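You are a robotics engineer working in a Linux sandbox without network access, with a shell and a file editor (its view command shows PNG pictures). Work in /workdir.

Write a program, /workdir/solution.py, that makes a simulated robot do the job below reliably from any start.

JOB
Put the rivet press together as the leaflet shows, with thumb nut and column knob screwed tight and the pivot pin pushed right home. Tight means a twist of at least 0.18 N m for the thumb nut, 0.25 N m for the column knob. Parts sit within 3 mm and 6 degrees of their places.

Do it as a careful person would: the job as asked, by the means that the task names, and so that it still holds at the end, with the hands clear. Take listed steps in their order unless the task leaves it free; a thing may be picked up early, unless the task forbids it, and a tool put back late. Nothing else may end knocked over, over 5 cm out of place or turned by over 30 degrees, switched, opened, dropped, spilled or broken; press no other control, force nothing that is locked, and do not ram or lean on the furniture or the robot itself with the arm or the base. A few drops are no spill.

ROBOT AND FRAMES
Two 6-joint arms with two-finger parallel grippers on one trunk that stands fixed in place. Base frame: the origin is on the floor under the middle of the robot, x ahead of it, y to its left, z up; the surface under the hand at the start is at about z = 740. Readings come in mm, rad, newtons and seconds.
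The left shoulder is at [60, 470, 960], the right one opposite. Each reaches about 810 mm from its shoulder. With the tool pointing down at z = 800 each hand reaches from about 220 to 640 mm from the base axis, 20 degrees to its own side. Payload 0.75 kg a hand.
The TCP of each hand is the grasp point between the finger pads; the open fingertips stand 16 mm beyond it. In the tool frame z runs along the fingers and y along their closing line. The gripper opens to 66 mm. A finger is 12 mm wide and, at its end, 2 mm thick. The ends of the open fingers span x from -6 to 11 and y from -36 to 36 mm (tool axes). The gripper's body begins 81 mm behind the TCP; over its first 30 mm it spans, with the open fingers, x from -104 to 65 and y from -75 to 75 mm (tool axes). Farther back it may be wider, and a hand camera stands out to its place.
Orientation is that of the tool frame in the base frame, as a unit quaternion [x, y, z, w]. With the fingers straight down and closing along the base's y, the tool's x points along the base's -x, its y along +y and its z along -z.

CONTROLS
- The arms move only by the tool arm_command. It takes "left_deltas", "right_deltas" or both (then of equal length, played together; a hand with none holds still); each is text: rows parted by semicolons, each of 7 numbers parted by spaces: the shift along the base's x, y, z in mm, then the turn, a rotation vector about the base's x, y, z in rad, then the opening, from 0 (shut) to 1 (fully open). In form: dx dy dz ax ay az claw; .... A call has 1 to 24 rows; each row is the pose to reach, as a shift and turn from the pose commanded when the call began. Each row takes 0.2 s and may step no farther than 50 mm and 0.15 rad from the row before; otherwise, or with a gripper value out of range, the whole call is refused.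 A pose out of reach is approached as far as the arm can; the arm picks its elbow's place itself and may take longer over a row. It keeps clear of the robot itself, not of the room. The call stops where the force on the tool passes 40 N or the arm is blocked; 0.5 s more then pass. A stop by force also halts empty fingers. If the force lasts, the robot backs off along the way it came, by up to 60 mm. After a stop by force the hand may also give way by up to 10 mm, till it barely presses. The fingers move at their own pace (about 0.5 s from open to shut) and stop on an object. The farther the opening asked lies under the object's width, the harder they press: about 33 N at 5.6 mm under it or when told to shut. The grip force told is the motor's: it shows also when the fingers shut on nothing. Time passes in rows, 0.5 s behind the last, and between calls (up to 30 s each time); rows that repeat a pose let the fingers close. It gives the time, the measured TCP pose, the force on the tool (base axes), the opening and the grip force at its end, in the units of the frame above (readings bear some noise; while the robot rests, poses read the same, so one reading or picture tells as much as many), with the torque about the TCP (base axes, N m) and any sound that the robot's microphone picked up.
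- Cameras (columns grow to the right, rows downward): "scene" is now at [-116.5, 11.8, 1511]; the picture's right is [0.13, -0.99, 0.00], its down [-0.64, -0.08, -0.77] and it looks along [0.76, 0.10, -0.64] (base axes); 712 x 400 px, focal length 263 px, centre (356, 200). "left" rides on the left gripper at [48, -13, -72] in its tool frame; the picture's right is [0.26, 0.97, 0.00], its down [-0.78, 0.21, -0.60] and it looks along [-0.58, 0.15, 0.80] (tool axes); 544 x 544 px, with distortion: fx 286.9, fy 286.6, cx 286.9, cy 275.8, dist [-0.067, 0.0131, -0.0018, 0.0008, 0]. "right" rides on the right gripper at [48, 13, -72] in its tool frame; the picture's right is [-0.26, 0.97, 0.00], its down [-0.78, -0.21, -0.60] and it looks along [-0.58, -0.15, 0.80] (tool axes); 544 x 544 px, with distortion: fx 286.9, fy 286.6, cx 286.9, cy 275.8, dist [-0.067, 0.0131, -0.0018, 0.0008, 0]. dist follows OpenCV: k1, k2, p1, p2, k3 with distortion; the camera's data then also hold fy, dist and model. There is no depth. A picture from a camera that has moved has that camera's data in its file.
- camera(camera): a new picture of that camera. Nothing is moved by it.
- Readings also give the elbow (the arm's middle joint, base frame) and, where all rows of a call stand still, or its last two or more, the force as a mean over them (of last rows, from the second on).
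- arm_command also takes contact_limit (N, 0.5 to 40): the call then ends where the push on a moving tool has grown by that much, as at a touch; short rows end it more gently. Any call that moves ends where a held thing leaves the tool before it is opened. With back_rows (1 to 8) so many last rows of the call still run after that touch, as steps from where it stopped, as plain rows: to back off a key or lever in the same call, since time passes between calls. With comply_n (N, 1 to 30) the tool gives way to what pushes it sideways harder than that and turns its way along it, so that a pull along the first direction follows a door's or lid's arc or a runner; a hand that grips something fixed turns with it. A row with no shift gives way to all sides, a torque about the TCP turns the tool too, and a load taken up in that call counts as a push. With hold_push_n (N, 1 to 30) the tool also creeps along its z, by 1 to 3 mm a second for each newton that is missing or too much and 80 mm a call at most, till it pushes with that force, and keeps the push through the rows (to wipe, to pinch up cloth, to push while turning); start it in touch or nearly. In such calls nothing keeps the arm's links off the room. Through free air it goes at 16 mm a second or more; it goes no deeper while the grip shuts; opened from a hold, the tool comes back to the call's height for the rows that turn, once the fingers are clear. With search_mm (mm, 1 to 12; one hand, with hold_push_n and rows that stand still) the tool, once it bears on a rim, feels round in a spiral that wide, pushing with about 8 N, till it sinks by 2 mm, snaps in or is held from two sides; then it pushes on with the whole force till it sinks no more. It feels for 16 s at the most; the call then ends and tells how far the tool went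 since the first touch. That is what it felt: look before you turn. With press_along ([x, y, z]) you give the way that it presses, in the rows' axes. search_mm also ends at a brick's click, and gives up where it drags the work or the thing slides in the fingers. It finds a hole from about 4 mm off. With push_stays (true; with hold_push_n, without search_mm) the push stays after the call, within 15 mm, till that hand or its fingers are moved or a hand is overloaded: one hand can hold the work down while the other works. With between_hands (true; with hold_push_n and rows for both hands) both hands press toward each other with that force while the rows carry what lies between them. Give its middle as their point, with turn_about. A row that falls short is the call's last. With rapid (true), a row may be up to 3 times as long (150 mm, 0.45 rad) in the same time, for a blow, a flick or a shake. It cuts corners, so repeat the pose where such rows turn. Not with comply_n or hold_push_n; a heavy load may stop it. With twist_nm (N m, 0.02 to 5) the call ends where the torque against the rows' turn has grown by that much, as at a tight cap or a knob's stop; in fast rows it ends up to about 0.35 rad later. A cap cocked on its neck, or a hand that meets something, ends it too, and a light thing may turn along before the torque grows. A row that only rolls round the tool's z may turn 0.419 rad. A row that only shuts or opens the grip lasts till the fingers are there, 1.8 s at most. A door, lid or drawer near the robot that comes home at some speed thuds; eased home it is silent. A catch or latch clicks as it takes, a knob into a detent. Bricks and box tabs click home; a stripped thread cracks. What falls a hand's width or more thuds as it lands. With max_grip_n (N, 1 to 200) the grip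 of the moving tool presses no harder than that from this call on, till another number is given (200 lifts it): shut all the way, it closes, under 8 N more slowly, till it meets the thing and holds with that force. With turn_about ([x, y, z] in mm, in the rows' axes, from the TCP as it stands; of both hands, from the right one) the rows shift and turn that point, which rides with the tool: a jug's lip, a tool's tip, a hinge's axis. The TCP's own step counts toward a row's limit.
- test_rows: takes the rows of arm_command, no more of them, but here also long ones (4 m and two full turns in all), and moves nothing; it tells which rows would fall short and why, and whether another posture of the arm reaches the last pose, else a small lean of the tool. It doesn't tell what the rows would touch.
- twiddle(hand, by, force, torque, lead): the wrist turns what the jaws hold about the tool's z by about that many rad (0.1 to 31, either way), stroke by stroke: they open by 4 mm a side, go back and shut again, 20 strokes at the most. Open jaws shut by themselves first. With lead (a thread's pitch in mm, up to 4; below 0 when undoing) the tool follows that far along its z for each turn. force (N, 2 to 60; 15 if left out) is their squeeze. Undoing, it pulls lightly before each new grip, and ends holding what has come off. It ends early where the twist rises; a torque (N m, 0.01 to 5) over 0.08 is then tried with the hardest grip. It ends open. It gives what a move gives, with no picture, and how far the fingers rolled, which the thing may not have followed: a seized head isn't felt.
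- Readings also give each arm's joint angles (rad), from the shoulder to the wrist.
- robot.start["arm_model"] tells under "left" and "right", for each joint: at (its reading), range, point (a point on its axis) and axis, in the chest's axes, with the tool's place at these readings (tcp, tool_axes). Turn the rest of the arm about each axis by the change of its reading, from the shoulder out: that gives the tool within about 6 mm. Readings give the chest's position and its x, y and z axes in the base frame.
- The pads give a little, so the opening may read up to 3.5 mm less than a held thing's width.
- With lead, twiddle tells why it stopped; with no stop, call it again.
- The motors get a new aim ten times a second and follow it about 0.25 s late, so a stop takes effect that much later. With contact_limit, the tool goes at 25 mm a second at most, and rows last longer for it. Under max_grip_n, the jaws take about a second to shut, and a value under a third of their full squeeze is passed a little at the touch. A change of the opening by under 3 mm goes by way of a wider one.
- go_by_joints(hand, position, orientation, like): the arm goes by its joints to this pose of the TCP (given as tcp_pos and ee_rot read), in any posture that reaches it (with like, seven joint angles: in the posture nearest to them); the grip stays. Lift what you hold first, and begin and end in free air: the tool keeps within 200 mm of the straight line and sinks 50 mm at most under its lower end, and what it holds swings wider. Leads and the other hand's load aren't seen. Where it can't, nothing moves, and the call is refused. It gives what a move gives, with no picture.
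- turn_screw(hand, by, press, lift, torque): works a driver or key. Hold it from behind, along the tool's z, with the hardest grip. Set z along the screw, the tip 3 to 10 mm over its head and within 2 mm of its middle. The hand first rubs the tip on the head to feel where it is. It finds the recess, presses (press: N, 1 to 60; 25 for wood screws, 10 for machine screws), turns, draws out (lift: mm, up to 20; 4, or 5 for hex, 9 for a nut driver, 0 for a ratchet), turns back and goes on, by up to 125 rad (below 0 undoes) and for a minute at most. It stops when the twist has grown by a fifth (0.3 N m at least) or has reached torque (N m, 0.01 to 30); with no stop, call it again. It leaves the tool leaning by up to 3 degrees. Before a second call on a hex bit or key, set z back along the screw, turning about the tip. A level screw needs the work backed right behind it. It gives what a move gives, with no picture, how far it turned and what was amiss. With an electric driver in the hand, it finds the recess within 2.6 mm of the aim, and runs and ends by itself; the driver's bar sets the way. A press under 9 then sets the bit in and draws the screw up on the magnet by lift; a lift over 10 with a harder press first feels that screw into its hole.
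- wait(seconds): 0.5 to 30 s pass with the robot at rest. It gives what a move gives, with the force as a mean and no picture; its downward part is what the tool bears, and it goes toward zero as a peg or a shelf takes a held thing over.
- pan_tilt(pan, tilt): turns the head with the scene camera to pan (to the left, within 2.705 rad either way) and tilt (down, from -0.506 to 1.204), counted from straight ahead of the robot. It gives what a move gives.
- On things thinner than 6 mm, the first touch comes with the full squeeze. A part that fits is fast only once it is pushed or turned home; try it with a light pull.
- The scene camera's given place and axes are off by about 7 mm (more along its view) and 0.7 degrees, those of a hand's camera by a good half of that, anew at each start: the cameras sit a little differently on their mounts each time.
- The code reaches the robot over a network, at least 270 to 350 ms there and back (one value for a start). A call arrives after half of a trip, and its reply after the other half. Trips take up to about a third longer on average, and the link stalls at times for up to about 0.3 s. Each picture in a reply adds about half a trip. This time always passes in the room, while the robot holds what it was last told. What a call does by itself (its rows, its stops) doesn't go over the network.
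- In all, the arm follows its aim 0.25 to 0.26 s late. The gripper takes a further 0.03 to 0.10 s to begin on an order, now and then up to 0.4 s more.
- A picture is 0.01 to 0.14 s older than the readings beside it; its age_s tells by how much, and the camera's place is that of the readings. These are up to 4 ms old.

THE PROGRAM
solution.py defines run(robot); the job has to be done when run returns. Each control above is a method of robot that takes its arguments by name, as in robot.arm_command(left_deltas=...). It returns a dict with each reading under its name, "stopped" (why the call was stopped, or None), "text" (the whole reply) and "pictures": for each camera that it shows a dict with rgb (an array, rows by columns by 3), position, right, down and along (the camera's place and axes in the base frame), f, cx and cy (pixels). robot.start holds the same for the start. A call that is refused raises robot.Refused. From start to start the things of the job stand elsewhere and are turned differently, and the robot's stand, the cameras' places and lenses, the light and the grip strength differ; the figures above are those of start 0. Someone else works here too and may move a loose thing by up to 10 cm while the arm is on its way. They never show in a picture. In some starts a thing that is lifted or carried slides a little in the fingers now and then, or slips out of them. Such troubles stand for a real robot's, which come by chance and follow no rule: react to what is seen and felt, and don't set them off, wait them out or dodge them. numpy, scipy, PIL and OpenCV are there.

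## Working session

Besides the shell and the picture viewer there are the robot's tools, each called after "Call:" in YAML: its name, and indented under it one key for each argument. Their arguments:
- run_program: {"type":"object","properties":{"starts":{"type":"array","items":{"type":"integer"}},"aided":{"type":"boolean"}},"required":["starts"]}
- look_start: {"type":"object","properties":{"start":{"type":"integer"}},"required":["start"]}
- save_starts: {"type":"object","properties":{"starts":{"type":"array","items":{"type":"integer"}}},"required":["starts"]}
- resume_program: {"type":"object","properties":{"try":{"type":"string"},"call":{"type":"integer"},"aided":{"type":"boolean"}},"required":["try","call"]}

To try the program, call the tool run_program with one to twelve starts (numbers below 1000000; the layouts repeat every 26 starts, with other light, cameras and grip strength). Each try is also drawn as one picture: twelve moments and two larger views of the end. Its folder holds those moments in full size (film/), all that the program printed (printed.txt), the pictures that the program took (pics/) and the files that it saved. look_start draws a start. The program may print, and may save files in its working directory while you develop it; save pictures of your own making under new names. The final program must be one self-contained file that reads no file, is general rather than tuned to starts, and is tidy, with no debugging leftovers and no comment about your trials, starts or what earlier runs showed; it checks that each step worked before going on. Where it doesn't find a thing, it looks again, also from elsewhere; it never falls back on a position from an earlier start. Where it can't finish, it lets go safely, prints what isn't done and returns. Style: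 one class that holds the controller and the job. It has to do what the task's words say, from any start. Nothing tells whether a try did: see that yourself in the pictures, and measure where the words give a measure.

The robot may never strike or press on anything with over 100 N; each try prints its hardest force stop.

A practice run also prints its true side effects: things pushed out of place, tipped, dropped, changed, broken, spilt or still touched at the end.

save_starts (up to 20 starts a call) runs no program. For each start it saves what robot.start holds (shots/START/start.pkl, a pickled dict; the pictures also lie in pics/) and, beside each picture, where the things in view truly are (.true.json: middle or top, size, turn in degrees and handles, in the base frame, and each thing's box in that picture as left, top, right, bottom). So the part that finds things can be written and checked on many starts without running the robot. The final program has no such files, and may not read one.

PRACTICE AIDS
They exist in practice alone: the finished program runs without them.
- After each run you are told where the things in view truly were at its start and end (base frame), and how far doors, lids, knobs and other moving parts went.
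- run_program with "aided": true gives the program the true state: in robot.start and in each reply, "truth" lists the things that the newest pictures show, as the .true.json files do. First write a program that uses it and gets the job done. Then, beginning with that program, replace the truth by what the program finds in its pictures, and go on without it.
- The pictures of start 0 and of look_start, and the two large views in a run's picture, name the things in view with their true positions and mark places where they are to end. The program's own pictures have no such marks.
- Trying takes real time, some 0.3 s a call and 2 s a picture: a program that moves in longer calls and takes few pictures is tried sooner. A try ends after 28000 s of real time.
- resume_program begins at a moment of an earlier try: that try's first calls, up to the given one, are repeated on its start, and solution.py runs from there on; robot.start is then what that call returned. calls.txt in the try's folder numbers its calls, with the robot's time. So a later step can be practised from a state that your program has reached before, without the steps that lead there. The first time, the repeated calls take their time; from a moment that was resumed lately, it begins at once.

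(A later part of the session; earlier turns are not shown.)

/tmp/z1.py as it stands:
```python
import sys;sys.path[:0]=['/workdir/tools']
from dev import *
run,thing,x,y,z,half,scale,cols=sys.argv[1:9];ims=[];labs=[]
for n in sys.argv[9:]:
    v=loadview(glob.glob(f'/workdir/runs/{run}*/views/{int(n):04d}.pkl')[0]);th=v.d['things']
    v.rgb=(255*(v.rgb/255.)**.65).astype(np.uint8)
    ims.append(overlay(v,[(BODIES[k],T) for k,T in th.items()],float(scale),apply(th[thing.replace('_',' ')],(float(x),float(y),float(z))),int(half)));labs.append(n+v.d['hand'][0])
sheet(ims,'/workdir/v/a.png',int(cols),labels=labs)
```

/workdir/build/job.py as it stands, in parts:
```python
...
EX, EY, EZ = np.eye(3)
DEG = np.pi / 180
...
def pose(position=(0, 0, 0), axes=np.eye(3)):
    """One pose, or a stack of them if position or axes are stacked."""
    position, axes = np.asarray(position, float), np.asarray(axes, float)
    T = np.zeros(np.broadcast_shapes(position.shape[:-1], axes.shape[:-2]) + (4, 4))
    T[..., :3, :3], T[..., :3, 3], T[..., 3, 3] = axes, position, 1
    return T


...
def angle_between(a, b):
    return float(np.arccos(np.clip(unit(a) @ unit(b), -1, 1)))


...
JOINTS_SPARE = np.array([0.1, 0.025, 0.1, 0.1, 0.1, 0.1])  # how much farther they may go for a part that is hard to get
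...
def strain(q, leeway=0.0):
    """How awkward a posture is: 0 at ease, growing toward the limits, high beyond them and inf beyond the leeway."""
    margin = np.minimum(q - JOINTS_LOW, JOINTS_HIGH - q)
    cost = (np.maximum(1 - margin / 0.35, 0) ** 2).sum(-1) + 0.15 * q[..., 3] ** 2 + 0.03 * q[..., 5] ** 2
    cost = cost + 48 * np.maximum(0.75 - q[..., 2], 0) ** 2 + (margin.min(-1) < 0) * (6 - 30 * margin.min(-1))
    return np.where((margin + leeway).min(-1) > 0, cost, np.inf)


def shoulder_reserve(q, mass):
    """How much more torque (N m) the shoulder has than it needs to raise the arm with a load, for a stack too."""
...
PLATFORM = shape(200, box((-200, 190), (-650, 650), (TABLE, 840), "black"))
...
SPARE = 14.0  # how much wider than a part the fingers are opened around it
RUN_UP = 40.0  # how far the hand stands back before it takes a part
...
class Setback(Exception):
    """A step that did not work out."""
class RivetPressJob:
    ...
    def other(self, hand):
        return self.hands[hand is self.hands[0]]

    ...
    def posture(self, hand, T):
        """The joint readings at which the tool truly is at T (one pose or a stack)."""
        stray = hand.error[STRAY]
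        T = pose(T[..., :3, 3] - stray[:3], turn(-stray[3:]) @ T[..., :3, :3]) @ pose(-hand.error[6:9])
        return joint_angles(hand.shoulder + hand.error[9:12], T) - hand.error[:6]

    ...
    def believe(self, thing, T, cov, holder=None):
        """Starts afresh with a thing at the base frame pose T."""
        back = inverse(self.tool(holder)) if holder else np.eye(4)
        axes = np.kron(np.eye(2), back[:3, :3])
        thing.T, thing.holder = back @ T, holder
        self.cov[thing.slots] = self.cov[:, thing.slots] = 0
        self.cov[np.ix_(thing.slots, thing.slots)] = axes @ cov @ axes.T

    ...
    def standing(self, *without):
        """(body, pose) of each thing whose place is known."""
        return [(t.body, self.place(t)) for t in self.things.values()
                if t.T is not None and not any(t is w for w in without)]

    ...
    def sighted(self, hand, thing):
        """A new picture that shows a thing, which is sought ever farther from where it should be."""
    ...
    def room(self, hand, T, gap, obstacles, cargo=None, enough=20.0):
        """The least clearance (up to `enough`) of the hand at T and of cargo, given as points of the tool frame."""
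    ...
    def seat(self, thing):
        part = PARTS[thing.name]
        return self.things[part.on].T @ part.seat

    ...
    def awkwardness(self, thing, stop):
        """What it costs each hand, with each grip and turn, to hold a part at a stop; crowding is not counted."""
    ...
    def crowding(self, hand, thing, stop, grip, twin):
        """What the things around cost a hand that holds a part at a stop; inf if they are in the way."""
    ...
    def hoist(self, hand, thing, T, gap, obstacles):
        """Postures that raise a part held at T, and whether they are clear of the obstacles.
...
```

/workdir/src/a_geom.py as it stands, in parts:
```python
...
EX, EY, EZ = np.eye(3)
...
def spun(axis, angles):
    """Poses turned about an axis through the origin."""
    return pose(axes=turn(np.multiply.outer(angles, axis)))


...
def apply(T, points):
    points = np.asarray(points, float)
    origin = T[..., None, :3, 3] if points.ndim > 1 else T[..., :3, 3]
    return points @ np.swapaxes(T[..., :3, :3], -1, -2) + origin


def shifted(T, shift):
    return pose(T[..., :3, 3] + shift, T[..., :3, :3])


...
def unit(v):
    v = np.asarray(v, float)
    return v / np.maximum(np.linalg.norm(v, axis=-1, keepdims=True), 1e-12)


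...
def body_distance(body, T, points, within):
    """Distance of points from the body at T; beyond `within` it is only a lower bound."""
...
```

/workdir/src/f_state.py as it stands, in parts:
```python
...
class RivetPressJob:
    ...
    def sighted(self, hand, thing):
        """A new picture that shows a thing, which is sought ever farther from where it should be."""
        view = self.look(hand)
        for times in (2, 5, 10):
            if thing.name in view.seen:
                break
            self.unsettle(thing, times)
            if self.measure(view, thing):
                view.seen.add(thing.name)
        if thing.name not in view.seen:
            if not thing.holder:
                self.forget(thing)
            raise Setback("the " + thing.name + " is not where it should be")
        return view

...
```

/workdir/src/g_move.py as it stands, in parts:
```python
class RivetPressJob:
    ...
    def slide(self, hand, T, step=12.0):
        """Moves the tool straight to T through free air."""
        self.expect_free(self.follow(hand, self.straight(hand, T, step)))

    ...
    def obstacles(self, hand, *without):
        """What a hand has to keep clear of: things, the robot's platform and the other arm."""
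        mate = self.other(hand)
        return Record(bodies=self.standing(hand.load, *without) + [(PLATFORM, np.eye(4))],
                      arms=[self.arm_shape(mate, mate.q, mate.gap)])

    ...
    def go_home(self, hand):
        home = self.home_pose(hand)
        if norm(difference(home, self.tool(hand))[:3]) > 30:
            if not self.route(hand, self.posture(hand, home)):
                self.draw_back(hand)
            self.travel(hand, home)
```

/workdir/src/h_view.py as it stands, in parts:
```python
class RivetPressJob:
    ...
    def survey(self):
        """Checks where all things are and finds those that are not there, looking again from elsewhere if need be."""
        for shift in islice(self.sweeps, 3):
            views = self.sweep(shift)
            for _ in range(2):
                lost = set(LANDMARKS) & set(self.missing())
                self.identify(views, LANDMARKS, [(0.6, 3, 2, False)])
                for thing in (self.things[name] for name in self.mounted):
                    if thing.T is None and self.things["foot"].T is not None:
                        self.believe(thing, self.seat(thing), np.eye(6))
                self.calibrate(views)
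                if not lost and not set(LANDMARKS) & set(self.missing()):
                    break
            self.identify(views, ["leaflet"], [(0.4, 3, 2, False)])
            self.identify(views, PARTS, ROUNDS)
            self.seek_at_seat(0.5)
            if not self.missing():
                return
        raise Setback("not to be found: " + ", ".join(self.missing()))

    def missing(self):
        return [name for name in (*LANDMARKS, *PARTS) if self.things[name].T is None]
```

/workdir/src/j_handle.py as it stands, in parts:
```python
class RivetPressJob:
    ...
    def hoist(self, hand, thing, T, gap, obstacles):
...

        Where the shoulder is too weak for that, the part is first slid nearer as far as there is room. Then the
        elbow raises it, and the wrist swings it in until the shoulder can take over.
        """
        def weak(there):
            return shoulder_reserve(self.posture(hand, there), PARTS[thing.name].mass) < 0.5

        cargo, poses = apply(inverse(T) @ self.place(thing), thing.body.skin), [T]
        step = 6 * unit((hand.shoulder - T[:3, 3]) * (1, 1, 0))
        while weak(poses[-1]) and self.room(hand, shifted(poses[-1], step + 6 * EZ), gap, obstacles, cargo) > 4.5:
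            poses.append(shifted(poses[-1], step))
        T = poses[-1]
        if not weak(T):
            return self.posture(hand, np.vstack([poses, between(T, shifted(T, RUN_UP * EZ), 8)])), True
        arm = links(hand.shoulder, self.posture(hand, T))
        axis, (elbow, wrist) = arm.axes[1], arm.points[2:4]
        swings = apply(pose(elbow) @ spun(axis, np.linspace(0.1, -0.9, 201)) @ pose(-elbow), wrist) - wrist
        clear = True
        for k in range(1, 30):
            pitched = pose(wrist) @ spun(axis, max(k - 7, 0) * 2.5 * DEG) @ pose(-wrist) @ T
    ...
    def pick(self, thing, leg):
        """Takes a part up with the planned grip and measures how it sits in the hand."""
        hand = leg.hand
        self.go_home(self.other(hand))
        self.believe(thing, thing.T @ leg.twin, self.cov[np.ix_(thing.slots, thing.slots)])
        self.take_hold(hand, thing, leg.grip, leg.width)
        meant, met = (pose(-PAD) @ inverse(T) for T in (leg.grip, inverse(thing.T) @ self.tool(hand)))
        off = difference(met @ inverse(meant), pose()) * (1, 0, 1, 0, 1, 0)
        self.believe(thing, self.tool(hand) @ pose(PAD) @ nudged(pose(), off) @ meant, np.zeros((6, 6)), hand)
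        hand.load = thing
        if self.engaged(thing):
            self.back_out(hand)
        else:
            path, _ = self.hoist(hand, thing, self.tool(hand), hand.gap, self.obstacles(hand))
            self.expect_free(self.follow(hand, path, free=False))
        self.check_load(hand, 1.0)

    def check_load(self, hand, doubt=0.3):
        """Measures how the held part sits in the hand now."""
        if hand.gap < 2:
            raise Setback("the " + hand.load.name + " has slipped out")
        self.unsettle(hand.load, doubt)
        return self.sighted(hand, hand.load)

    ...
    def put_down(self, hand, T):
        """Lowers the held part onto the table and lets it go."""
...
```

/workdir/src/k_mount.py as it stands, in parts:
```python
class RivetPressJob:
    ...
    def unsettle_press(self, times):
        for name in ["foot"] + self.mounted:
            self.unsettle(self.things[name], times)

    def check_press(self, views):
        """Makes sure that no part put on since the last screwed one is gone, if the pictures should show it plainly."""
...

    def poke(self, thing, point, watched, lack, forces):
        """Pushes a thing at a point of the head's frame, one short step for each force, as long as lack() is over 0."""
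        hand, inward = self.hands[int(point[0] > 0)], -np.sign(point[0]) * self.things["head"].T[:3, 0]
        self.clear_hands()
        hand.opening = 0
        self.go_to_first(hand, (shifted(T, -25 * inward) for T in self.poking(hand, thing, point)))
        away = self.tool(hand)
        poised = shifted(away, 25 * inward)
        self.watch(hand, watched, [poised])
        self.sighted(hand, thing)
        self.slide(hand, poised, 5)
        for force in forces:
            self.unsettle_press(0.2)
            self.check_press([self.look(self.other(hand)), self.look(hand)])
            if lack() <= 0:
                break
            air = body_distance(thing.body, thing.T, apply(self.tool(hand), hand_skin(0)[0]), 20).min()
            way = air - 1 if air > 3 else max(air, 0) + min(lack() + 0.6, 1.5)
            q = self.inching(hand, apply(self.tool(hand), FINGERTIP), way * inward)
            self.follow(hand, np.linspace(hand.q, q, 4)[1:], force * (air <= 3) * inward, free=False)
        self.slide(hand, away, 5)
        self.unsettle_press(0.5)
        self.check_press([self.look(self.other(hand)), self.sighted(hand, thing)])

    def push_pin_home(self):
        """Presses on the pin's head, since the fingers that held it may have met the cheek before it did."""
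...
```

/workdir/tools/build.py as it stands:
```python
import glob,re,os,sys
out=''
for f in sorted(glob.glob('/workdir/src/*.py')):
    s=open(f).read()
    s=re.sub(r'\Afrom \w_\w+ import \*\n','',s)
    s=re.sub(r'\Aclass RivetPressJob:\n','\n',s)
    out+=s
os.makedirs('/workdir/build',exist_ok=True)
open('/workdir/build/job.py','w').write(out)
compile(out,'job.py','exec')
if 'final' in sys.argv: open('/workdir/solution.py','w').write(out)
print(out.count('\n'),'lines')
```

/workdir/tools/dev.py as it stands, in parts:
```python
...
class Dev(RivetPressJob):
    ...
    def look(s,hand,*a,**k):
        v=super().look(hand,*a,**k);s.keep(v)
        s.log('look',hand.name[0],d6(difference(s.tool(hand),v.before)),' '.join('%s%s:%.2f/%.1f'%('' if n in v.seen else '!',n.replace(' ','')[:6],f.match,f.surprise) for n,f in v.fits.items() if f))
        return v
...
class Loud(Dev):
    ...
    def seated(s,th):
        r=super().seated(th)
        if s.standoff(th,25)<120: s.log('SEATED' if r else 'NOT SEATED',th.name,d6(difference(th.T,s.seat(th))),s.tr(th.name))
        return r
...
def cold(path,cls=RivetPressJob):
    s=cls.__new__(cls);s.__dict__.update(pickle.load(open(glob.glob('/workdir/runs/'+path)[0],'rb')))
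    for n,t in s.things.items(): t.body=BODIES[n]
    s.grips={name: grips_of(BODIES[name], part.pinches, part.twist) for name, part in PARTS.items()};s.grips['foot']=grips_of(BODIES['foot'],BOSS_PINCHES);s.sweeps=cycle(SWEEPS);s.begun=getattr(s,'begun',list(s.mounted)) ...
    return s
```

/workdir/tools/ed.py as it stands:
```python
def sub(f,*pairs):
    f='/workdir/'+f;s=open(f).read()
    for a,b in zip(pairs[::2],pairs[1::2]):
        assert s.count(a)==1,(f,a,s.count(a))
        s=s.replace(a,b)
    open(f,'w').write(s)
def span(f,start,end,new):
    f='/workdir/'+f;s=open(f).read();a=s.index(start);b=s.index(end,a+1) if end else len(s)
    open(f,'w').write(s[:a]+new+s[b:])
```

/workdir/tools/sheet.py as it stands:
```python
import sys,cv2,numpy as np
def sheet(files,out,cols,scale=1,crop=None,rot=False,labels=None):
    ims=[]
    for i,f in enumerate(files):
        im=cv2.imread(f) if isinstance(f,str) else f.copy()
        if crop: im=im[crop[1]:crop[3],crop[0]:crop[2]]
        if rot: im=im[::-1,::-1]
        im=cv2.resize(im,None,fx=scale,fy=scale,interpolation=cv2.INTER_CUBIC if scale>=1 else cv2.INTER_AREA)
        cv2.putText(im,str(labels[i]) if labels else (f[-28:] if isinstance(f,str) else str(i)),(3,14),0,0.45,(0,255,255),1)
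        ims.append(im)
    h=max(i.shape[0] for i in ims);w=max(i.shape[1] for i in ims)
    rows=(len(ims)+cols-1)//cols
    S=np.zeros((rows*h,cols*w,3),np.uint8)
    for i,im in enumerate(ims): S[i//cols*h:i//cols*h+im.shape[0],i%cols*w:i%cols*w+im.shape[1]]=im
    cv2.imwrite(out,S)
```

```bash
cd /workdir && cat > /tmp/k4.py <<'E'
import sys;sys.path[:0]=['/workdir/tools']
from dev import *
np.set_printoptions(precision=2)
for cp in('cp_spacer_done','cp_survey351'):
    j=cold('048_start108/%s.pkl'%cp);th=j.things['head'];g=j.grips['head']
    stop=Record(T=th.T, way=RUN_UP * EZ, reserved=None)
    c=j.awkwardness(th,stop);print(cp,th.T[:3,3],th.T[:3,2],[h.error[:6]/DEG for h in j.hands],np.isfinite(c).sum())
    for k,i,t in zip(*np.nonzero(np.isfinite(c))):
        h=j.hands[k];T=th.T@g.T[i];ob=Record(bodies=j.standing(th) + [(PLATFORM, pose())], arms=[])
        path,ok=j.hoist(h,th,T,g.width[i],ob)
        print(' ',h.name,i,g.width[i],'tilt %.0f'%(angle_between(T[:3,2],-EZ)/DEG),'%.1f'%c[k,i,t],'crowd %.1f'%j.crowding(h,th,stop,i,t),'room %.1f'%j.room(h,T,g.width[i]+SPARE,ob),ok,len(path),'res %.2f'%shoulder_reserve(path[-1],.46),j.posture(h,T),path[-1],np.isfinite(strain(path,JOINTS_SPARE)).all())
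E
python3 /tmp/k4.py
```

```text
cp_spacer_done [676.96 140.12 739.14] [0.01 0.01 1.  ] [array([-1.69,  0.41, -0.44,  4.19,  0.4 , -1.79]), array([-1.21,  0.38, -0.3 ,  2.82,  1.6 , -1.64])] 5
  left 57 32.8 tilt 70 2.9 crowd inf room 13.5 False 30 res -0.44 [-0.68  1.17  0.95  1.58  0.71 -1.98] [-0.67  1.15  0.47  0.62  1.44 -0.43] True
  left 58 32.8 tilt 60 2.5 crowd inf room 20.0 False 30 res -0.08 [-0.66  1.14  0.89  1.21  0.66 -1.63] [-0.65  1.13  0.48  0.53  1.59 -0.41] True
  left 59 32.8 tilt 50 2.5 crowd inf room 20.0 False 30 res 0.20 [-0.63  1.16  0.75  0.79  0.72 -1.22] [-0.63  1.14  0.44  0.44  1.77 -0.39] True
  left 87 32.8 tilt 50 2.5 crowd inf room 20.0 False 30 res 0.22 [-0.63  1.15  0.78  0.82  0.7   1.88] [-0.63  1.13  0.45  0.44  1.76  2.74] True
  left 88 32.8 tilt 60 2.5 crowd inf room -1.3 False 30 res -0.08 [-0.66  1.14  0.91  1.23  0.65  1.48] [-0.66  1.13  0.49  0.53  1.59  2.73] True
cp_survey351 [675.7  140.51 740.79] [0.01 0.   1.  ] [array([-1.48,  0.2 , -0.43,  4.25,  0.44, -1.51]), array([-1.29,  0.05, -0.13,  2.84,  1.63, -1.6 ])] 6
  left 57 32.8 tilt 70 2.8 crowd inf room 15.0 False 38 res -0.01 [-0.68  1.16  0.97  1.58  0.72 -1.99] [-0.7   1.01  0.76  0.67  1.33 -0.54] True
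  left 58 32.8 tilt 60 2.5 crowd 0.0 room 20.0 True 40 res 0.57 [-0.66  1.13  0.9   1.21  0.66 -1.63] [-0.68  0.9   0.94  0.58  1.35 -0.61] True
  left 59 32.8 tilt 50 2.4 crowd 0.0 room 20.0 True 35 res 0.53 [-0.63  1.15  0.76  0.8   0.72 -1.23] [-0.65  0.88  0.94  0.48  1.31 -0.68] True
  left 86 32.8 tilt 40 11.5 crowd 0.0 room 20.0 True 32 res 0.53 [-0.61  1.21  0.56  0.49  0.88  2.2 ] [-0.62  0.88  0.92  0.36  1.33  2.46] True
  left 87 32.8 tilt 50 2.4 crowd 0.0 room 20.0 True 35 res 0.54 [-0.64  1.14  0.81  0.84  0.7   1.86] [-0.66  0.87  0.95  0.48  1.3   2.45] True
  left 88 32.8 tilt 60 2.4 crowd inf room 0.1 True 21 res 0.61 [-0.66  1.13  0.93  1.25  0.66  1.46] [-0.69  0.81  1.45  1.49  0.65  1.13] True
```

```bash
cd /workdir && python3 - <<'E'
import sys;sys.path[:0]=['/workdir/tools']
from ed import *
sub('src/k_mount.py','''        self.sighted(hand, thing)
        self.slide(hand, poised, 5)
        for force in forces:
            self.unsettle_press(0.2)
            self.check_press([self.look(self.other(hand)), self.look(hand)])
''','''        self.inspect(hand, 0.2)
        self.slide(hand, poised, 5)
        for force in forces:
            self.inspect(hand, 0.2)
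''','''        self.unsettle_press(0.5)
        self.check_press([self.look(self.other(hand)), self.sighted(hand, thing)])

    def push_pin''','''        self.inspect(hand, 0.4)

    def push_pin''','''    def poke(self, thing''','''    def inspect(self, hand, doubt):
        self.unsettle_press(doubt)
        self.check_press([self.look(self.other(hand)), self.look(hand)])

    def poke(self, thing''')
sub('src/j_handle.py','''        step = 6 * unit((hand.shoulder - T[:3, 3]) * (1, 1, 0))
        while weak(poses[-1]) and self.room(hand, shifted(poses[-1], step + 6 * EZ), gap, obstacles, cargo) > 4.5:
            poses.append(shifted(poses[-1], step))
''','''        steps = apply(spun(EZ, np.array([0, 0.5, -0.5, 1, -1])), 6 * unit((hand.shoulder - T[:3, 3]) * (1, 1, 0)))
        for _ in range(40):
            poses += islice((there for there in shifted(poses[-1], steps) if weak(poses[-1])
                             and self.room(hand, shifted(there, 6 * EZ), gap, obstacles, cargo) > 4.5), 1)
''','''        hand = leg.hand
        self.go_home(self.other(hand))
        self.believe(thing, thing.T @ leg.twin''','''        hand = leg.hand
        self.go_home(self.other(hand))
        self.believe(thing, thing.T @ leg.twin''','''        meant, met = (pose(-PAD)''','''        lay = thing.T
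        meant, met = (pose(-PAD)''','''        self.check_load(hand, 1.0)
''','''        self.check_load(hand, 1.0)
        if body_distance(thing.body, thing.T, PAD + np.outer((0.5, -0.5), hand.gap * EY), 9).min() > 4:
            self.put_down(hand, lay)
            raise Setback("the " + thing.name + " has slid to the fingertips")
''')
sub('src/g_move.py','''        """What a hand has to keep clear of: things, the robot's platform and the other arm."""
        mate = self.other(hand)
        return Record(bodies=self.standing(hand.load, *without) + [(PLATFORM, np.eye(4))],
''','''        """What a hand has to keep clear of: things, the seats of lost parts, the robot's platform and the other arm."""
        mate, lost = self.other(hand), [self.things[name] for name in set(self.begun) & set(self.missing())]
        seats = [(thing.body, self.seat(thing)) for thing in lost if PARTS[thing.name].on not in self.missing()]
        return Record(bodies=self.standing(hand.load, *without) + seats + [(PLATFORM, pose())],
''')
sub('src/h_view.py','''                    if thing.T is None and self.things["foot"].T is not None:
''','''                    if PARTS[thing.name].on not in self.missing() and (thing.T is None or not self.seated(thing)):
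''')
E
grep -n "def apply" -A8 src/a_geom.py; grep -n "def shifted" -A8 src/a_geom.py;  grep -n "def spun" -A8 src/a_geom.py
```

```text
51:def apply(T, points):
52-    points = np.asarray(points, float)
53-    origin = T[..., None, :3, 3] if points.ndim > 1 else T[..., :3, 3]
54-    return points @ np.swapaxes(T[..., :3, :3], -1, -2) + origin
55-
56-
57-def shifted(T, shift):
58-    return pose(T[..., :3, 3] + shift, T[..., :3, :3])
59-
57:def shifted(T, shift):
58-    return pose(T[..., :3, 3] + shift, T[..., :3, :3])
59-
60-
61-def nudged(T, step):
62-    """T shifted by step[:3] and turned about its own origin by step[3:], both in base axes."""
63-    return pose(T[:3, 3] + step[..., :3], turn(step[..., 3:]) @ T[:3, :3])
64-
65-
41:def spun(axis, angles):
42-    """Poses turned about an axis through the origin."""
43-    return pose(axes=turn(np.multiply.outer(angles, axis)))
44-
45-
46-def inverse(T):
47-    axes = np.swapaxes(T[..., :3, :3], -1, -2)
48-    return pose(-(axes @ T[..., :3, 3:])[..., 0], axes)
49-
```

```bash
cd /workdir && python3 - <<'E'
import sys;sys.path[:0]=['/workdir/tools']
from ed import *
sub('src/j_handle.py','''        for _ in range(40):
            poses += islice((there for there in shifted(poses[-1], steps) if weak(poses[-1])
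                             and self.room(hand, shifted(there, 6 * EZ), gap, obstacles, cargo) > 4.5), 1)
''','''        while weak(poses[-1]) and len(poses) < 40:
            onward = next((there for there in shifted(poses[-1], steps)
                           if self.room(hand, shifted(there, 6 * EZ), gap, obstacles, cargo) > 4.5), None)
            if onward is None:
                break
            poses.append(onward)
''')
E
python3 tools/build.py && python3 tools/lint.py | grep -v "unused local"; python3 /tmp/k4.py | cut -c1-110; cat /tmp/p2.py | head -30
```

```text
2411 lines
unused {'ys', 'zs', 'solid'}
unknown attrs set() unused methods {'assemble', 'worth', 'nearness', 'sights_at', 'refined', 'weak', '__init__', 'cost'}
cp_spacer_done [676.96 140.12 739.14] [0.01 0.01 1.  ] [array([-1.69,  0.41, -0.44,  4.19,  0.4 , -1.79]), arr
  left 57 32.8 tilt 70 2.9 crowd inf room 13.5 False 30 res -0.44 [-0.68  1.17  0.95  1.58  0.71 -1.98] [-0.67
  left 58 32.8 tilt 60 2.5 crowd inf room 20.0 False 30 res -0.08 [-0.66  1.14  0.89  1.21  0.66 -1.63] [-0.65
  left 59 32.8 tilt 50 2.5 crowd inf room 20.0 False 30 res 0.20 [-0.63  1.16  0.75  0.79  0.72 -1.22] [-0.63 
  left 87 32.8 tilt 50 2.5 crowd inf room 20.0 False 30 res 0.22 [-0.63  1.15  0.78  0.82  0.7   1.88] [-0.63 
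  left 88 32.8 tilt 60 2.5 crowd inf room -1.3 False 30 res -0.08 [-0.66  1.14  0.91  1.23  0.65  1.48] [-0.66
cp_survey351 [675.7  140.51 740.79] [0.01 0.   1.  ] [array([-1.48,  0.2 , -0.43,  4.25,  0.44, -1.51]), array
  left 57 32.8 tilt 70 2.8 crowd inf room 15.0 False 38 res -0.01 [-0.68  1.16  0.97  1.58  0.72 -1.99] [-0.7 
  left 58 32.8 tilt 60 2.5 crowd 0.0 room 20.0 True 22 res 0.64 [-0.66  1.13  0.9   1.21  0.66 -1.63] [-0.69  
  left 59 32.8 tilt 50 2.4 crowd 0.0 room 20.0 True 23 res 0.61 [-0.63  1.15  0.76  0.8   0.72 -1.23] [-0.67  
  left 86 32.8 tilt 40 11.5 crowd 0.0 room 20.0 True 24 res 0.63 [-0.61  1.21  0.56  0.49  0.88  2.2 ] [-0.65 
  left 87 32.8 tilt 50 2.4 crowd 0.0 room 20.0 True 22 res 0.60 [-0.64  1.14  0.81  0.84  0.7   1.86] [-0.67  
  left 88 32.8 tilt 60 2.4 crowd inf room 0.1 True 21 res 0.61 [-0.66  1.13  0.93  1.25  0.66  1.46] [-0.69  0
import sys;sys.path[:0]=['/workdir/tools','/tmp']
from d1 import *
def sim(n,W):
    j=detected(n);job.WORKPLACE=W
    legs,crowd=j.drag_way([]);swept=[(BODIES["foot"], T) for _, leg in legs for T in leg[::2]];o=[]
    for th in crowd:
        l=j.plan_aside(th,swept)
        if l: th.T=l.stop.T@l.turn
    j.things['foot'].T=legs[-1][1][-1];o=['drag %.0f/%d y%.0f'%(j.debug[0],len(crowd),j.things['foot'].T[1,3])];tot=0
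    for k in PARTS:
        th=j.things[k];t0=time.time()
        try: L=j.plan(th);l=L[-1];T=l.stop.T@l.turn@l.grip;o.append('%s %s%.0f/%.0f'%(k[:3],''.join(l.hand.name[0] for l in L),L[0].cost,angle_between(T[:3,2],-l.stop.way)/DEG));tot+=L[0].cost
        except Setback as e: o.append(k+' FAIL')
        th.T=j.seat(th)
    print('%2d'%(n-26),'%.0f'%tot,' '.join(o),flush=True)
W=pose((320,105,740),turn(EZ*-110*DEG)) if sys.argv[1]=='L' else pose((320,-115,740),turn(EZ*-70*DEG))
for n in sys.argv[2:]: sim(int(n)+26,W)
```

```bash
cd /workdir && python3 - <<'E'
import sys;sys.path[:0]=['/workdir/tools']
from ed import *
sub('src/j_handle.py','shifted(there, 6 * EZ)','shifted(there, 9 * EZ)')
E
python3 tools/build.py && python3 /tmp/k4.py | cut -c1-90; python3 /tmp/p2.py R 0 4 5 10 22 24 2>&1 | cut -c1-200; awk '$1>=200 && $1<=232' runs/048_start109/out.txt | grep -v "cpu\|CHECKP\|take over" | cut -c1-170
```

```text
2411 lines
cp_spacer_done [676.96 140.12 739.14] [0.01 0.01 1.  ] [array([-1.69,  0.41, -0.44,  4.19,
  left 57 32.8 tilt 70 2.9 crowd inf room 13.5 False 39 res 0.04 [-0.68  1.17  0.95  1.58 
  left 58 32.8 tilt 60 2.5 crowd 0.0 room 20.0 True 22 res 0.61 [-0.66  1.14  0.89  1.21  
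  left 59 32.8 tilt 50 2.5 crowd 0.0 room 20.0 True 24 res 0.68 [-0.63  1.16  0.75  0.79  
  left 87 32.8 tilt 50 2.5 crowd 0.0 room 20.0 True 23 res 0.64 [-0.63  1.15  0.78  0.82  
  left 88 32.8 tilt 60 2.5 crowd inf room -1.3 True 22 res 0.65 [-0.66  1.14  0.91  1.23  
cp_survey351 [675.7  140.51 740.79] [0.01 0.   1.  ] [array([-1.48,  0.2 , -0.43,  4.25,  
  left 57 32.8 tilt 70 2.8 crowd inf room 15.0 False 39 res 0.04 [-0.68  1.16  0.97  1.58 
  left 58 32.8 tilt 60 2.5 crowd 0.0 room 20.0 True 22 res 0.64 [-0.66  1.13  0.9   1.21  
  left 59 32.8 tilt 50 2.4 crowd 0.0 room 20.0 True 23 res 0.61 [-0.63  1.15  0.76  0.8   
  left 86 32.8 tilt 40 11.5 crowd 0.0 room 20.0 True 24 res 0.63 [-0.61  1.21  0.56  0.49 
  left 87 32.8 tilt 50 2.4 crowd 0.0 room 20.0 True 22 res 0.60 [-0.64  1.14  0.81  0.84  
  left 88 32.8 tilt 60 2.4 crowd inf room 0.1 True 21 res 0.61 [-0.66  1.13  0.93  1.25  0
 0 54 drag 156/0 y18 die l3/0 gui lll15/0 thu l5/0 spa l5/40 hea r3/20 kno l4/0 spr r5/40 ram r3/10 lev r5/10 pin r6/40
 4 56 drag 163/1 y-20 die l3/0 gui l3/10 thu l7/0 spa l3/30 hea l8/50 kno lrr10/0 spr r6/50 ram r4/20 lev r6/20 pin r6/40
 5 43 drag 155/0 y20 die l4/20 gui l3/10 thu rr7/0 spa l3/10 hea r3/20 kno ll7/0 spr r3/10 ram r3/10 lev r4/10 pin r6/40
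10 40 drag 156/0 y18 die l3/0 gui l3/0 thu l5/0 spa l3/10 hea l6/30 kno l4/0 spr r3/20 ram r3/10 lev r4/10 pin r6/40
22 42 drag 159/2 y18 die l3/0 gui l3/10 thu l5/0 spa l3/10 hea l6/10 kno ll7/0 spr r3/10 ram r3/10 lev r4/10 pin r6/40
24 48 drag 170/1 y20 die l3/0 gui l3/10 thu llr13/0 spa l3/10 hea l5/40 kno l3/0 spr r3/10 ram l4/30 lev r5/10 pin r6/40
 201   506 look r [-0.1 -0.1 0.0 | -0.0 0.0 -0.0] die:0.74/0.9
 201   506 gap 20.3 inhand [-0.5 0.4 0.6 | -1.1 0.3 0.0] F [-1.   0.3 -3.1]
 205   523 watch from [-111.    50.8  119.2]
 205   523 q [ 1.   0.9  1.5  2.1  0.7 -2.4]
 206   523 look r [0.4 1.8 -2.5 | -0.2 0.2 0.0] foot:0.64/3.1 die:0.76/1.1 guide:0.78/3.3 dieboa:0.79/2.1
 207   523 look l [-0.9 1.6 -0.2 | 0.2 0.4 0.0] foot:0.63/2.1 die:0.67/2.7 !dieboa:0.83/1.6
 207   523     (25.2 [1.4 0.9 0. ]) true (788.0, 2) h 22.5 miss [ 1.4  3.  -0. ] turn [-0.4 -0.5 -0.2] F [-2.1 -2.6  1.8] gap 20.3
 211   530 look r [0.1 0.0 -0.1 | -0.1 0.0 -0.0] foot:0.56/1.1 die:0.76/0.8 guide:0.84/1.5 dieboa:0.79/1.6
 212   530 look l [-0.0 -0.1 0.1 | 0.1 -0.2 -0.1] foot:0.63/1.1 die:0.69/1.9 dieboa:0.78/2.7
 212   530     (16.7 [ 0.6 -0.7 -0. ]) true (781.0, 3) h 16.6 miss [ 0.5 -1.   0. ] turn [-1.2 -0.9 -0.3] F [ 0.1 -0.6 -0.4] gap 20.3
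 213   533     pre-rub h 13.6 miss [ 0.9  0.2 -0. ] turn [-2.2 -1.2 -1.5] F [-0.4  0.1 -0.1] gap 20.3
 214   539     rubbed h 13.3 miss [-0.4  0.7 -0. ] turn [-2.3 -0.6 -1.7] F [ 0.8 -0.1  0.2] gap 20.3
 215   539 look r [-0.0 0.1 -0.0 | 0.1 -0.0 -0.0] foot:0.58/1.3 die:0.75/1.0 dieboa:0.81/1.4 guide:0.82/2.0
 216   539 look l [0.1 -0.0 0.1 | 0.0 0.0 -0.0] foot:0.62/1.3 die:0.71/1.9 !dieboa:0.81/0.7
 216   539     (13.3 [-0.4  0.7 -0. ]) true (778.0, 4) h 13.3 miss [-0.6  0.8 -0. ] turn [-2.1 -0.8 -1.7] F [ 0.8 -0.1  0.2] gap 20.3
 216   539     pre-rub h 13.3 miss [-0.6  0.8 -0. ] turn [-2.1 -0.8 -1.7] F [ 0.8 -0.1  0.2] gap 20.3
 217   546     rubbed h 11.0 miss [-0.6 -0.6  0. ] turn [-2.5 -0.6 -1.8] F [ 0.7 -0.6  0.1] gap 20.3
 218   546 look r [0.1 -0.0 -0.1 | -0.1 0.1 -0.0] foot:0.55/0.9 die:0.65/1.4 dieboa:0.78/2.2 guide:0.82/0.9
 219   546 look l [0.1 -0.1 0.0 | -0.0 0.0 -0.0] foot:0.60/1.9 die:0.83/1.2 !dieboa:0.80/1.4
 219   546     (11.0 [-0.6 -0.6  0. ]) true (776.0, 1) h 10.6 miss [-0.6 -0.1  0. ] turn [-1.  -0.  -1.5] F [ 0.7 -0.6  0.1] gap 20.3
 219   546 enter 14 True
 222   552 look r [0.1 0.2 -0.2 | 0.0 -0.0 0.0] foot:0.55/1.4 !dieboa:0.45/0.4 !guide:0.72/0.3
 222   552 SETBACK the die is not where it should be @ ['advance', 'install', 'mount', 'insert', 'feed', 'review', 'check_load', 'sighted']
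 223   556 UNLOAD die 67.6
 227   567 look r [-0.1 -0.9 -0.3 | -0.1 0.3 -0.3] die:0.73/0.2 ramboa:0.73/1.7 pin:0.78/0.8
 229   570 look r [0.0 -0.0 0.0 | -0.0 -0.0 -0.0] die:0.76/0.2
```

```bash
cd /workdir && python3 /tmp/z1.py 048_start109 die 0 0 20 90 2.5 3 218 222 227; grep -n "def fit_pose" -A48 src/b_see.py
```

```text
168:def fit_pose(views, body, start, cov, others=()):
169-    """The pose of a body, near start by cov, that fits the edges in the views; None if they hardly show it."""
170-    def sights_at(T):
171-        sights = [(view, visible_edges(view, body, T, others)) for view in views]
172-        return [(view, edges) for view, edges in sights if len(edges.points) > 10]
173-
174-    T, sights = start, sights_at(start)
175-    if not sights:
176-        return None
177-    doubt = max(pixel_doubt(view, edges, T, cov) for view, edges in sights)
178-    if doubt > 1.2:
179-        T = nudged(T, hunt(sights, T, cov, doubt))
180-    prior = np.linalg.inv(cov)
181-    for spread in (3, 2, 2, 1.4, 1.4, 1, 1)[0 if doubt > 8 else 1:]:
182-        A, b = prior.copy(), prior @ difference(start, T)
183-        found = expected = 0.0
184-        sights = sights_at(T)
185-        for view, edges in sights:
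186-            points = apply(T, edges.points)
187-            pixels, depth, normal, slope = trace(view, points, edges.tangents @ T[:3, :3].T)
188-            offset, trust = edge_offsets(view, pixels, normal, spread)
189-            J = np.c_[slope, cross(points - T[:3, 3], slope)]
190-            blur = (0.6 * spread) ** 2 + (0.25 * view.f[0] / depth) ** 2
191-            weight = trust * edges.weight / blur * min(0.7, 50 / len(points))
192-            A += J.T @ (J * weight[:, None])
193-            b += J.T @ (weight * offset)
194-            found += trust @ edges.weight
195-            expected += edges.weight.sum()
196-        if not sights:
197-            return None
198-        T = nudged(T, np.linalg.solve(A, b))
199-    step = difference(T, start)
200-    return Record(T=T, step=step, cov=np.linalg.inv(A), match=found / expected, amount=expected, doubt=doubt,
201-                  surprise=float(np.sqrt(step @ prior @ step)), share=max(edges.share for _, edges in sights))
```

View /workdir/v/a.png

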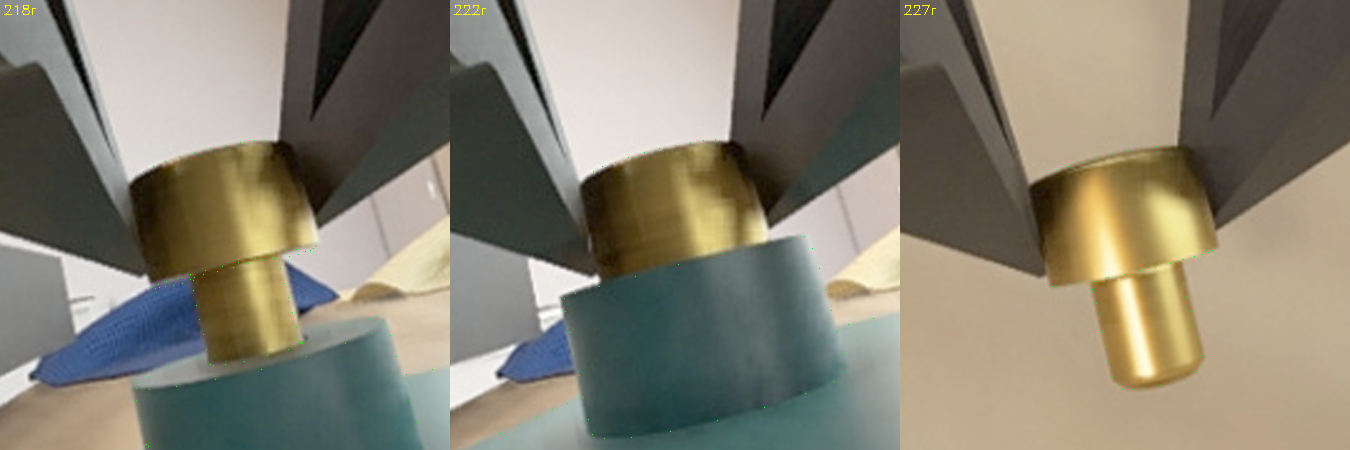

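```bash
cd /workdir && python3 - <<'E'
import sys;sys.path[:0]=['/workdir/tools']
from ed import *
sub('src/f_state.py','''        """A new picture that shows a thing, which is sought ever farther from where it should be."""
        view = self.look(hand)
''','''        """A new picture that shows a thing, sought ever farther from where it should be; a held one may be hidden."""
        view = self.look(hand)
        fit = view.fits.get(thing.name)
        if thing.holder and (fit is None or fit.share < 0.15):
            return view
''')
E
python3 tools/build.py; grep -A14 "PICK spring" runs/048_start111/out.txt | head -1;  awk '/PICK spring/{p=1} /PICK ram/{p=0} p' runs/048_start111/out.txt | grep -v "cpu\|CHECKP\|take over\|look\|rub" | cut -c1-150; grep -h "POKE" runs/048_start1{10,28}/out.txt | grep -v step | cut -c1-150
```

```text
2414 lines
 525  1090 PICK spring r w21 ->(272,-125) up0 tilt0 [629.0, -304.0] z[749.0, 776.0] y161.0 t0
 525  1090 PICK spring r w21 ->(272,-125) up0 tilt0 [629.0, -304.0] z[749.0, 776.0] y161.0 t0
 534  1110 gap 20.9 inhand [-0.6 -2.5 1.3 | -5.6 0.7 -0.0] F [-1.5 -0.8 -2.2]
 540  1142 watch from [-261.1    2.2   32.6]
 540  1142 q [ 1.1  0.2  1.8 -0.1  1.  -2.2]
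 542  1142     (12.0 [-0.  -1.5 -0. ]) true (869.0, 8) h 12.2 miss [-0.7 -2.1 -0. ] turn [-0.3  0.5 -0.1] F [-0.1 -0.1  0.1] gap 20.9
 547  1148     (6.1 [-0.9 -0.7 -0. ]) true (863.0, 8) h 6.0 miss [-1.  -0.9 -0. ] turn [-0.9  0.8 -0.4] F [0.  0.2 1.2] gap 20.9
 550  1152 REFIT spring [-2.6 0.5 -3.8 | 1.8 2.7 -0.3]
 550  1152     (2.4 [0.8 0.1 0. ]) true (859.0, 9) h -0.6 miss [-2.9 -0.1 -0. ] turn [-0.   6.9 -0.6] F [-1.4 -0.3  5.1] gap 20.9
 552  1152     (-0.6 [-2.9 -0.1 -0. ]) true (859.0, 9) h -0.4 miss [-2.8  0.  -0. ] turn [1.  6.6 1.7] F [-1.4 -0.3  5.1] gap 20.9
 552  1152 enter 3 False
 555  1158     (13.5 [-3.9 -0.8 -0. ]) true (874.0, 8) h 14.5 miss [-3.6 -0.3 -0. ] turn [1.1 6.9 3.1] F [ 0.7 -0.4 -3.3] gap 20.9
 560  1165 REFIT spring [-1.6 0.0 -0.3 | -0.1 3.2 -0.2]
 560  1165     (6.6 [ 0.   0.5 -0. ]) true (865.0, 15) h 6.2 miss [-1.6  0.3 -0. ] turn [-0.   3.3 -0.9] F [ 0.1 -0.6  1.1] gap 20.9
 563  1168 REFIT spring [5.3 0.4 2.8 | -1.5 -11.5 -0.0]
 563  1168     (0.3 [-0.3 -0.4 -0. ]) true (859.0, 15) h 2.9 miss [ 5.2 -0.1  0. ] turn [-1.7 -9.6 -0.9] F [-0.8 -1.5  2.8] gap 20.9
 565  1168     (2.9 [ 5.2 -0.1  0. ]) true (859.0, 15) h 2.9 miss [ 5.2 -0.2  0. ] turn [-1.8 -9.4 -1.1] F [-0.8 -1.5  2.8] gap 20.9
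 565  1168 enter 3 False
 568  1174     (12.9 [ 4.6 -1.7  0. ]) true (870.0, 15) h 12.3 miss [ 4.5 -1.5  0. ] turn [-2.2 -9.4 -0.7] F [-0.4 -0.5 -2.9] gap 20.9
 573  1181 REFIT spring [1.2 -0.3 0.4 | 1.5 -3.9 0.3]
 573  1181     (5.3 [0.1 0.2 0. ]) true (864.0, 6) h 6.0 miss [ 1.3 -0.1  0. ] turn [ 1.3 -4.1 -0.1] F [-1.3 -2.7  0.5] gap 20.9
 576  1185 REFIT spring [0.7 -1.9 0.4 | -4.5 -1.1 -0.1]
 576  1185     (1.1 [-0.4 -0.7 -0. ]) true (859.0, 5) h 1.8 miss [-0.2 -2.9 -0. ] turn [-4.4 -1.9 -1.3] F [-0.3 -2.   1.5] gap 20.9
 578  1185     (1.8 [-0.2 -2.9 -0. ]) true (859.0, 5) h 2.2 miss [-0.9 -2.9 -0. ] turn [-5.   0.4  2.3] F [-0.3 -2.   1.5] gap 20.9
 578  1185 enter 3 False
 581  1190     (13.5 [-1.8 -3.1 -0. ]) true (871.0, 5) h 13.4 miss [-2.2 -2.7 -0. ] turn [-5.2  1.2  2. ] F [-0.5 -0.5 -3. ] gap 20.9
 586  1197     (5.5 [0.8 0.7 0. ]) true (862.0, 6) h 4.9 miss [0.7 0.4 0. ] turn [-0.6 -0.1 -0.1] F [-0.5 -1.7  1.6] gap 20.9
 589  1201     (2.8 [-0.   0.3  0. ]) true (860.0, 6) h 3.3 miss [1.1 0.2 0. ] turn [-1.  -2.2 -0.7] F [-2.  -1.4  4.2] gap 20.9
 589  1201 enter 3 True
 592  1204     (2.4 [1.  0.4 0. ]) true (859.0, 5) h 3.0 miss [ 1.6 -0.2  0. ] turn [-0.4 -1.3 -0.1] F [ 0.3  0.6 10.9] gap 20.9
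 592  1204 feed True
 597  1211 SEATED spring [0.1 -0.2 0.0 | -1.1 1.3 -0.2] [276.0, -122.0] z[859.0, 886.0] y-15.0 t0
 597  1211 PLAN ram 3.4 ['r w24 ->(272,-124) up1 tilt1']
 657  1414 POKE pin begin out -0.0 sw -2.2 head [-1.4  1.8] ram [ -3.4 -50.6] lever [ -4.2 -83.3] pin [  2.7 -13.7] knob y82.0 F [ 1.9  5.  -3. ]
 707  1540 POKE pin begin out 0.2 sw -2.0 head [-1.4  1.8] ram [ -3.4 -50.6] lever [ -5.2 -83.5] pin [  2.7 -13.7] knob y82.0 F [ 3.5  7.2 -0.5]
 775  1694 POKE pin begin out 2.6 sw -1.9 head [-1.4  1.8] ram [ -3.4 -50.6] lever [ -4.2 -83.3] pin [  5.8 -14.2] knob y82.0 F [ 3.3  4.2 -2.9]
 796  1736 POKE pin end out 0.3 sw -2.1 head [-1.4  1.8] ram [ -3.4 -50.6] lever [ -4.2 -83.3] pin [  2.7 -13.7] knob y82.0 F [ 3.   5.1 -0.9]
 796  1736 POKE head begin out 0.3 sw -2.1 head [-1.4  1.8] ram [ -3.4 -50.6] lever [ -4.2 -83.3] pin [  2.7 -13.7] knob y82.0 F [ 0.1 -0.1 -0.5]
 818  1778 POKE head end out 0.6 sw 0.7 head [-0.2  1. ] ram [ -0.5 -50. ] lever [ -0.1 -83.5] pin [  4.8 -14.3] knob y82.0 F [ 2.6 -2.4 -2.2]
 820  1816 POKE pin begin out 2.0 sw -2.5 head [-1.3  1.8] ram [ -3.1 -50.1] lever [ -3.8 -84.5] pin [  5.3 -13.9] knob y-50.0 F [-4.  -2.2  1.3]
 843  1863 POKE pin end out 0.4 sw -2.7 head [-1.3  1.8] ram [ -3.1 -50.1] lever [ -3.8 -84.5] pin [  3.  -13.9] knob y-50.0 F [ 2.   1.2 -2.6]
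 843  1863 POKE head begin out 0.4 sw -2.7 head [-1.3  1.8] ram [ -3.1 -50.1] lever [ -3.8 -84.5] pin [  3.  -13.9] knob y-50.0 F [-1.4  2.3 -0.3]
 865  1907 POKE head end out 0.4 sw 0.7 head [0.5 0.9] ram [  1. -51.] lever [  1.2 -83.6] pin [  6.2 -14.4] knob y-50.0 F [ 1.9 -5.8 -1.4]
```

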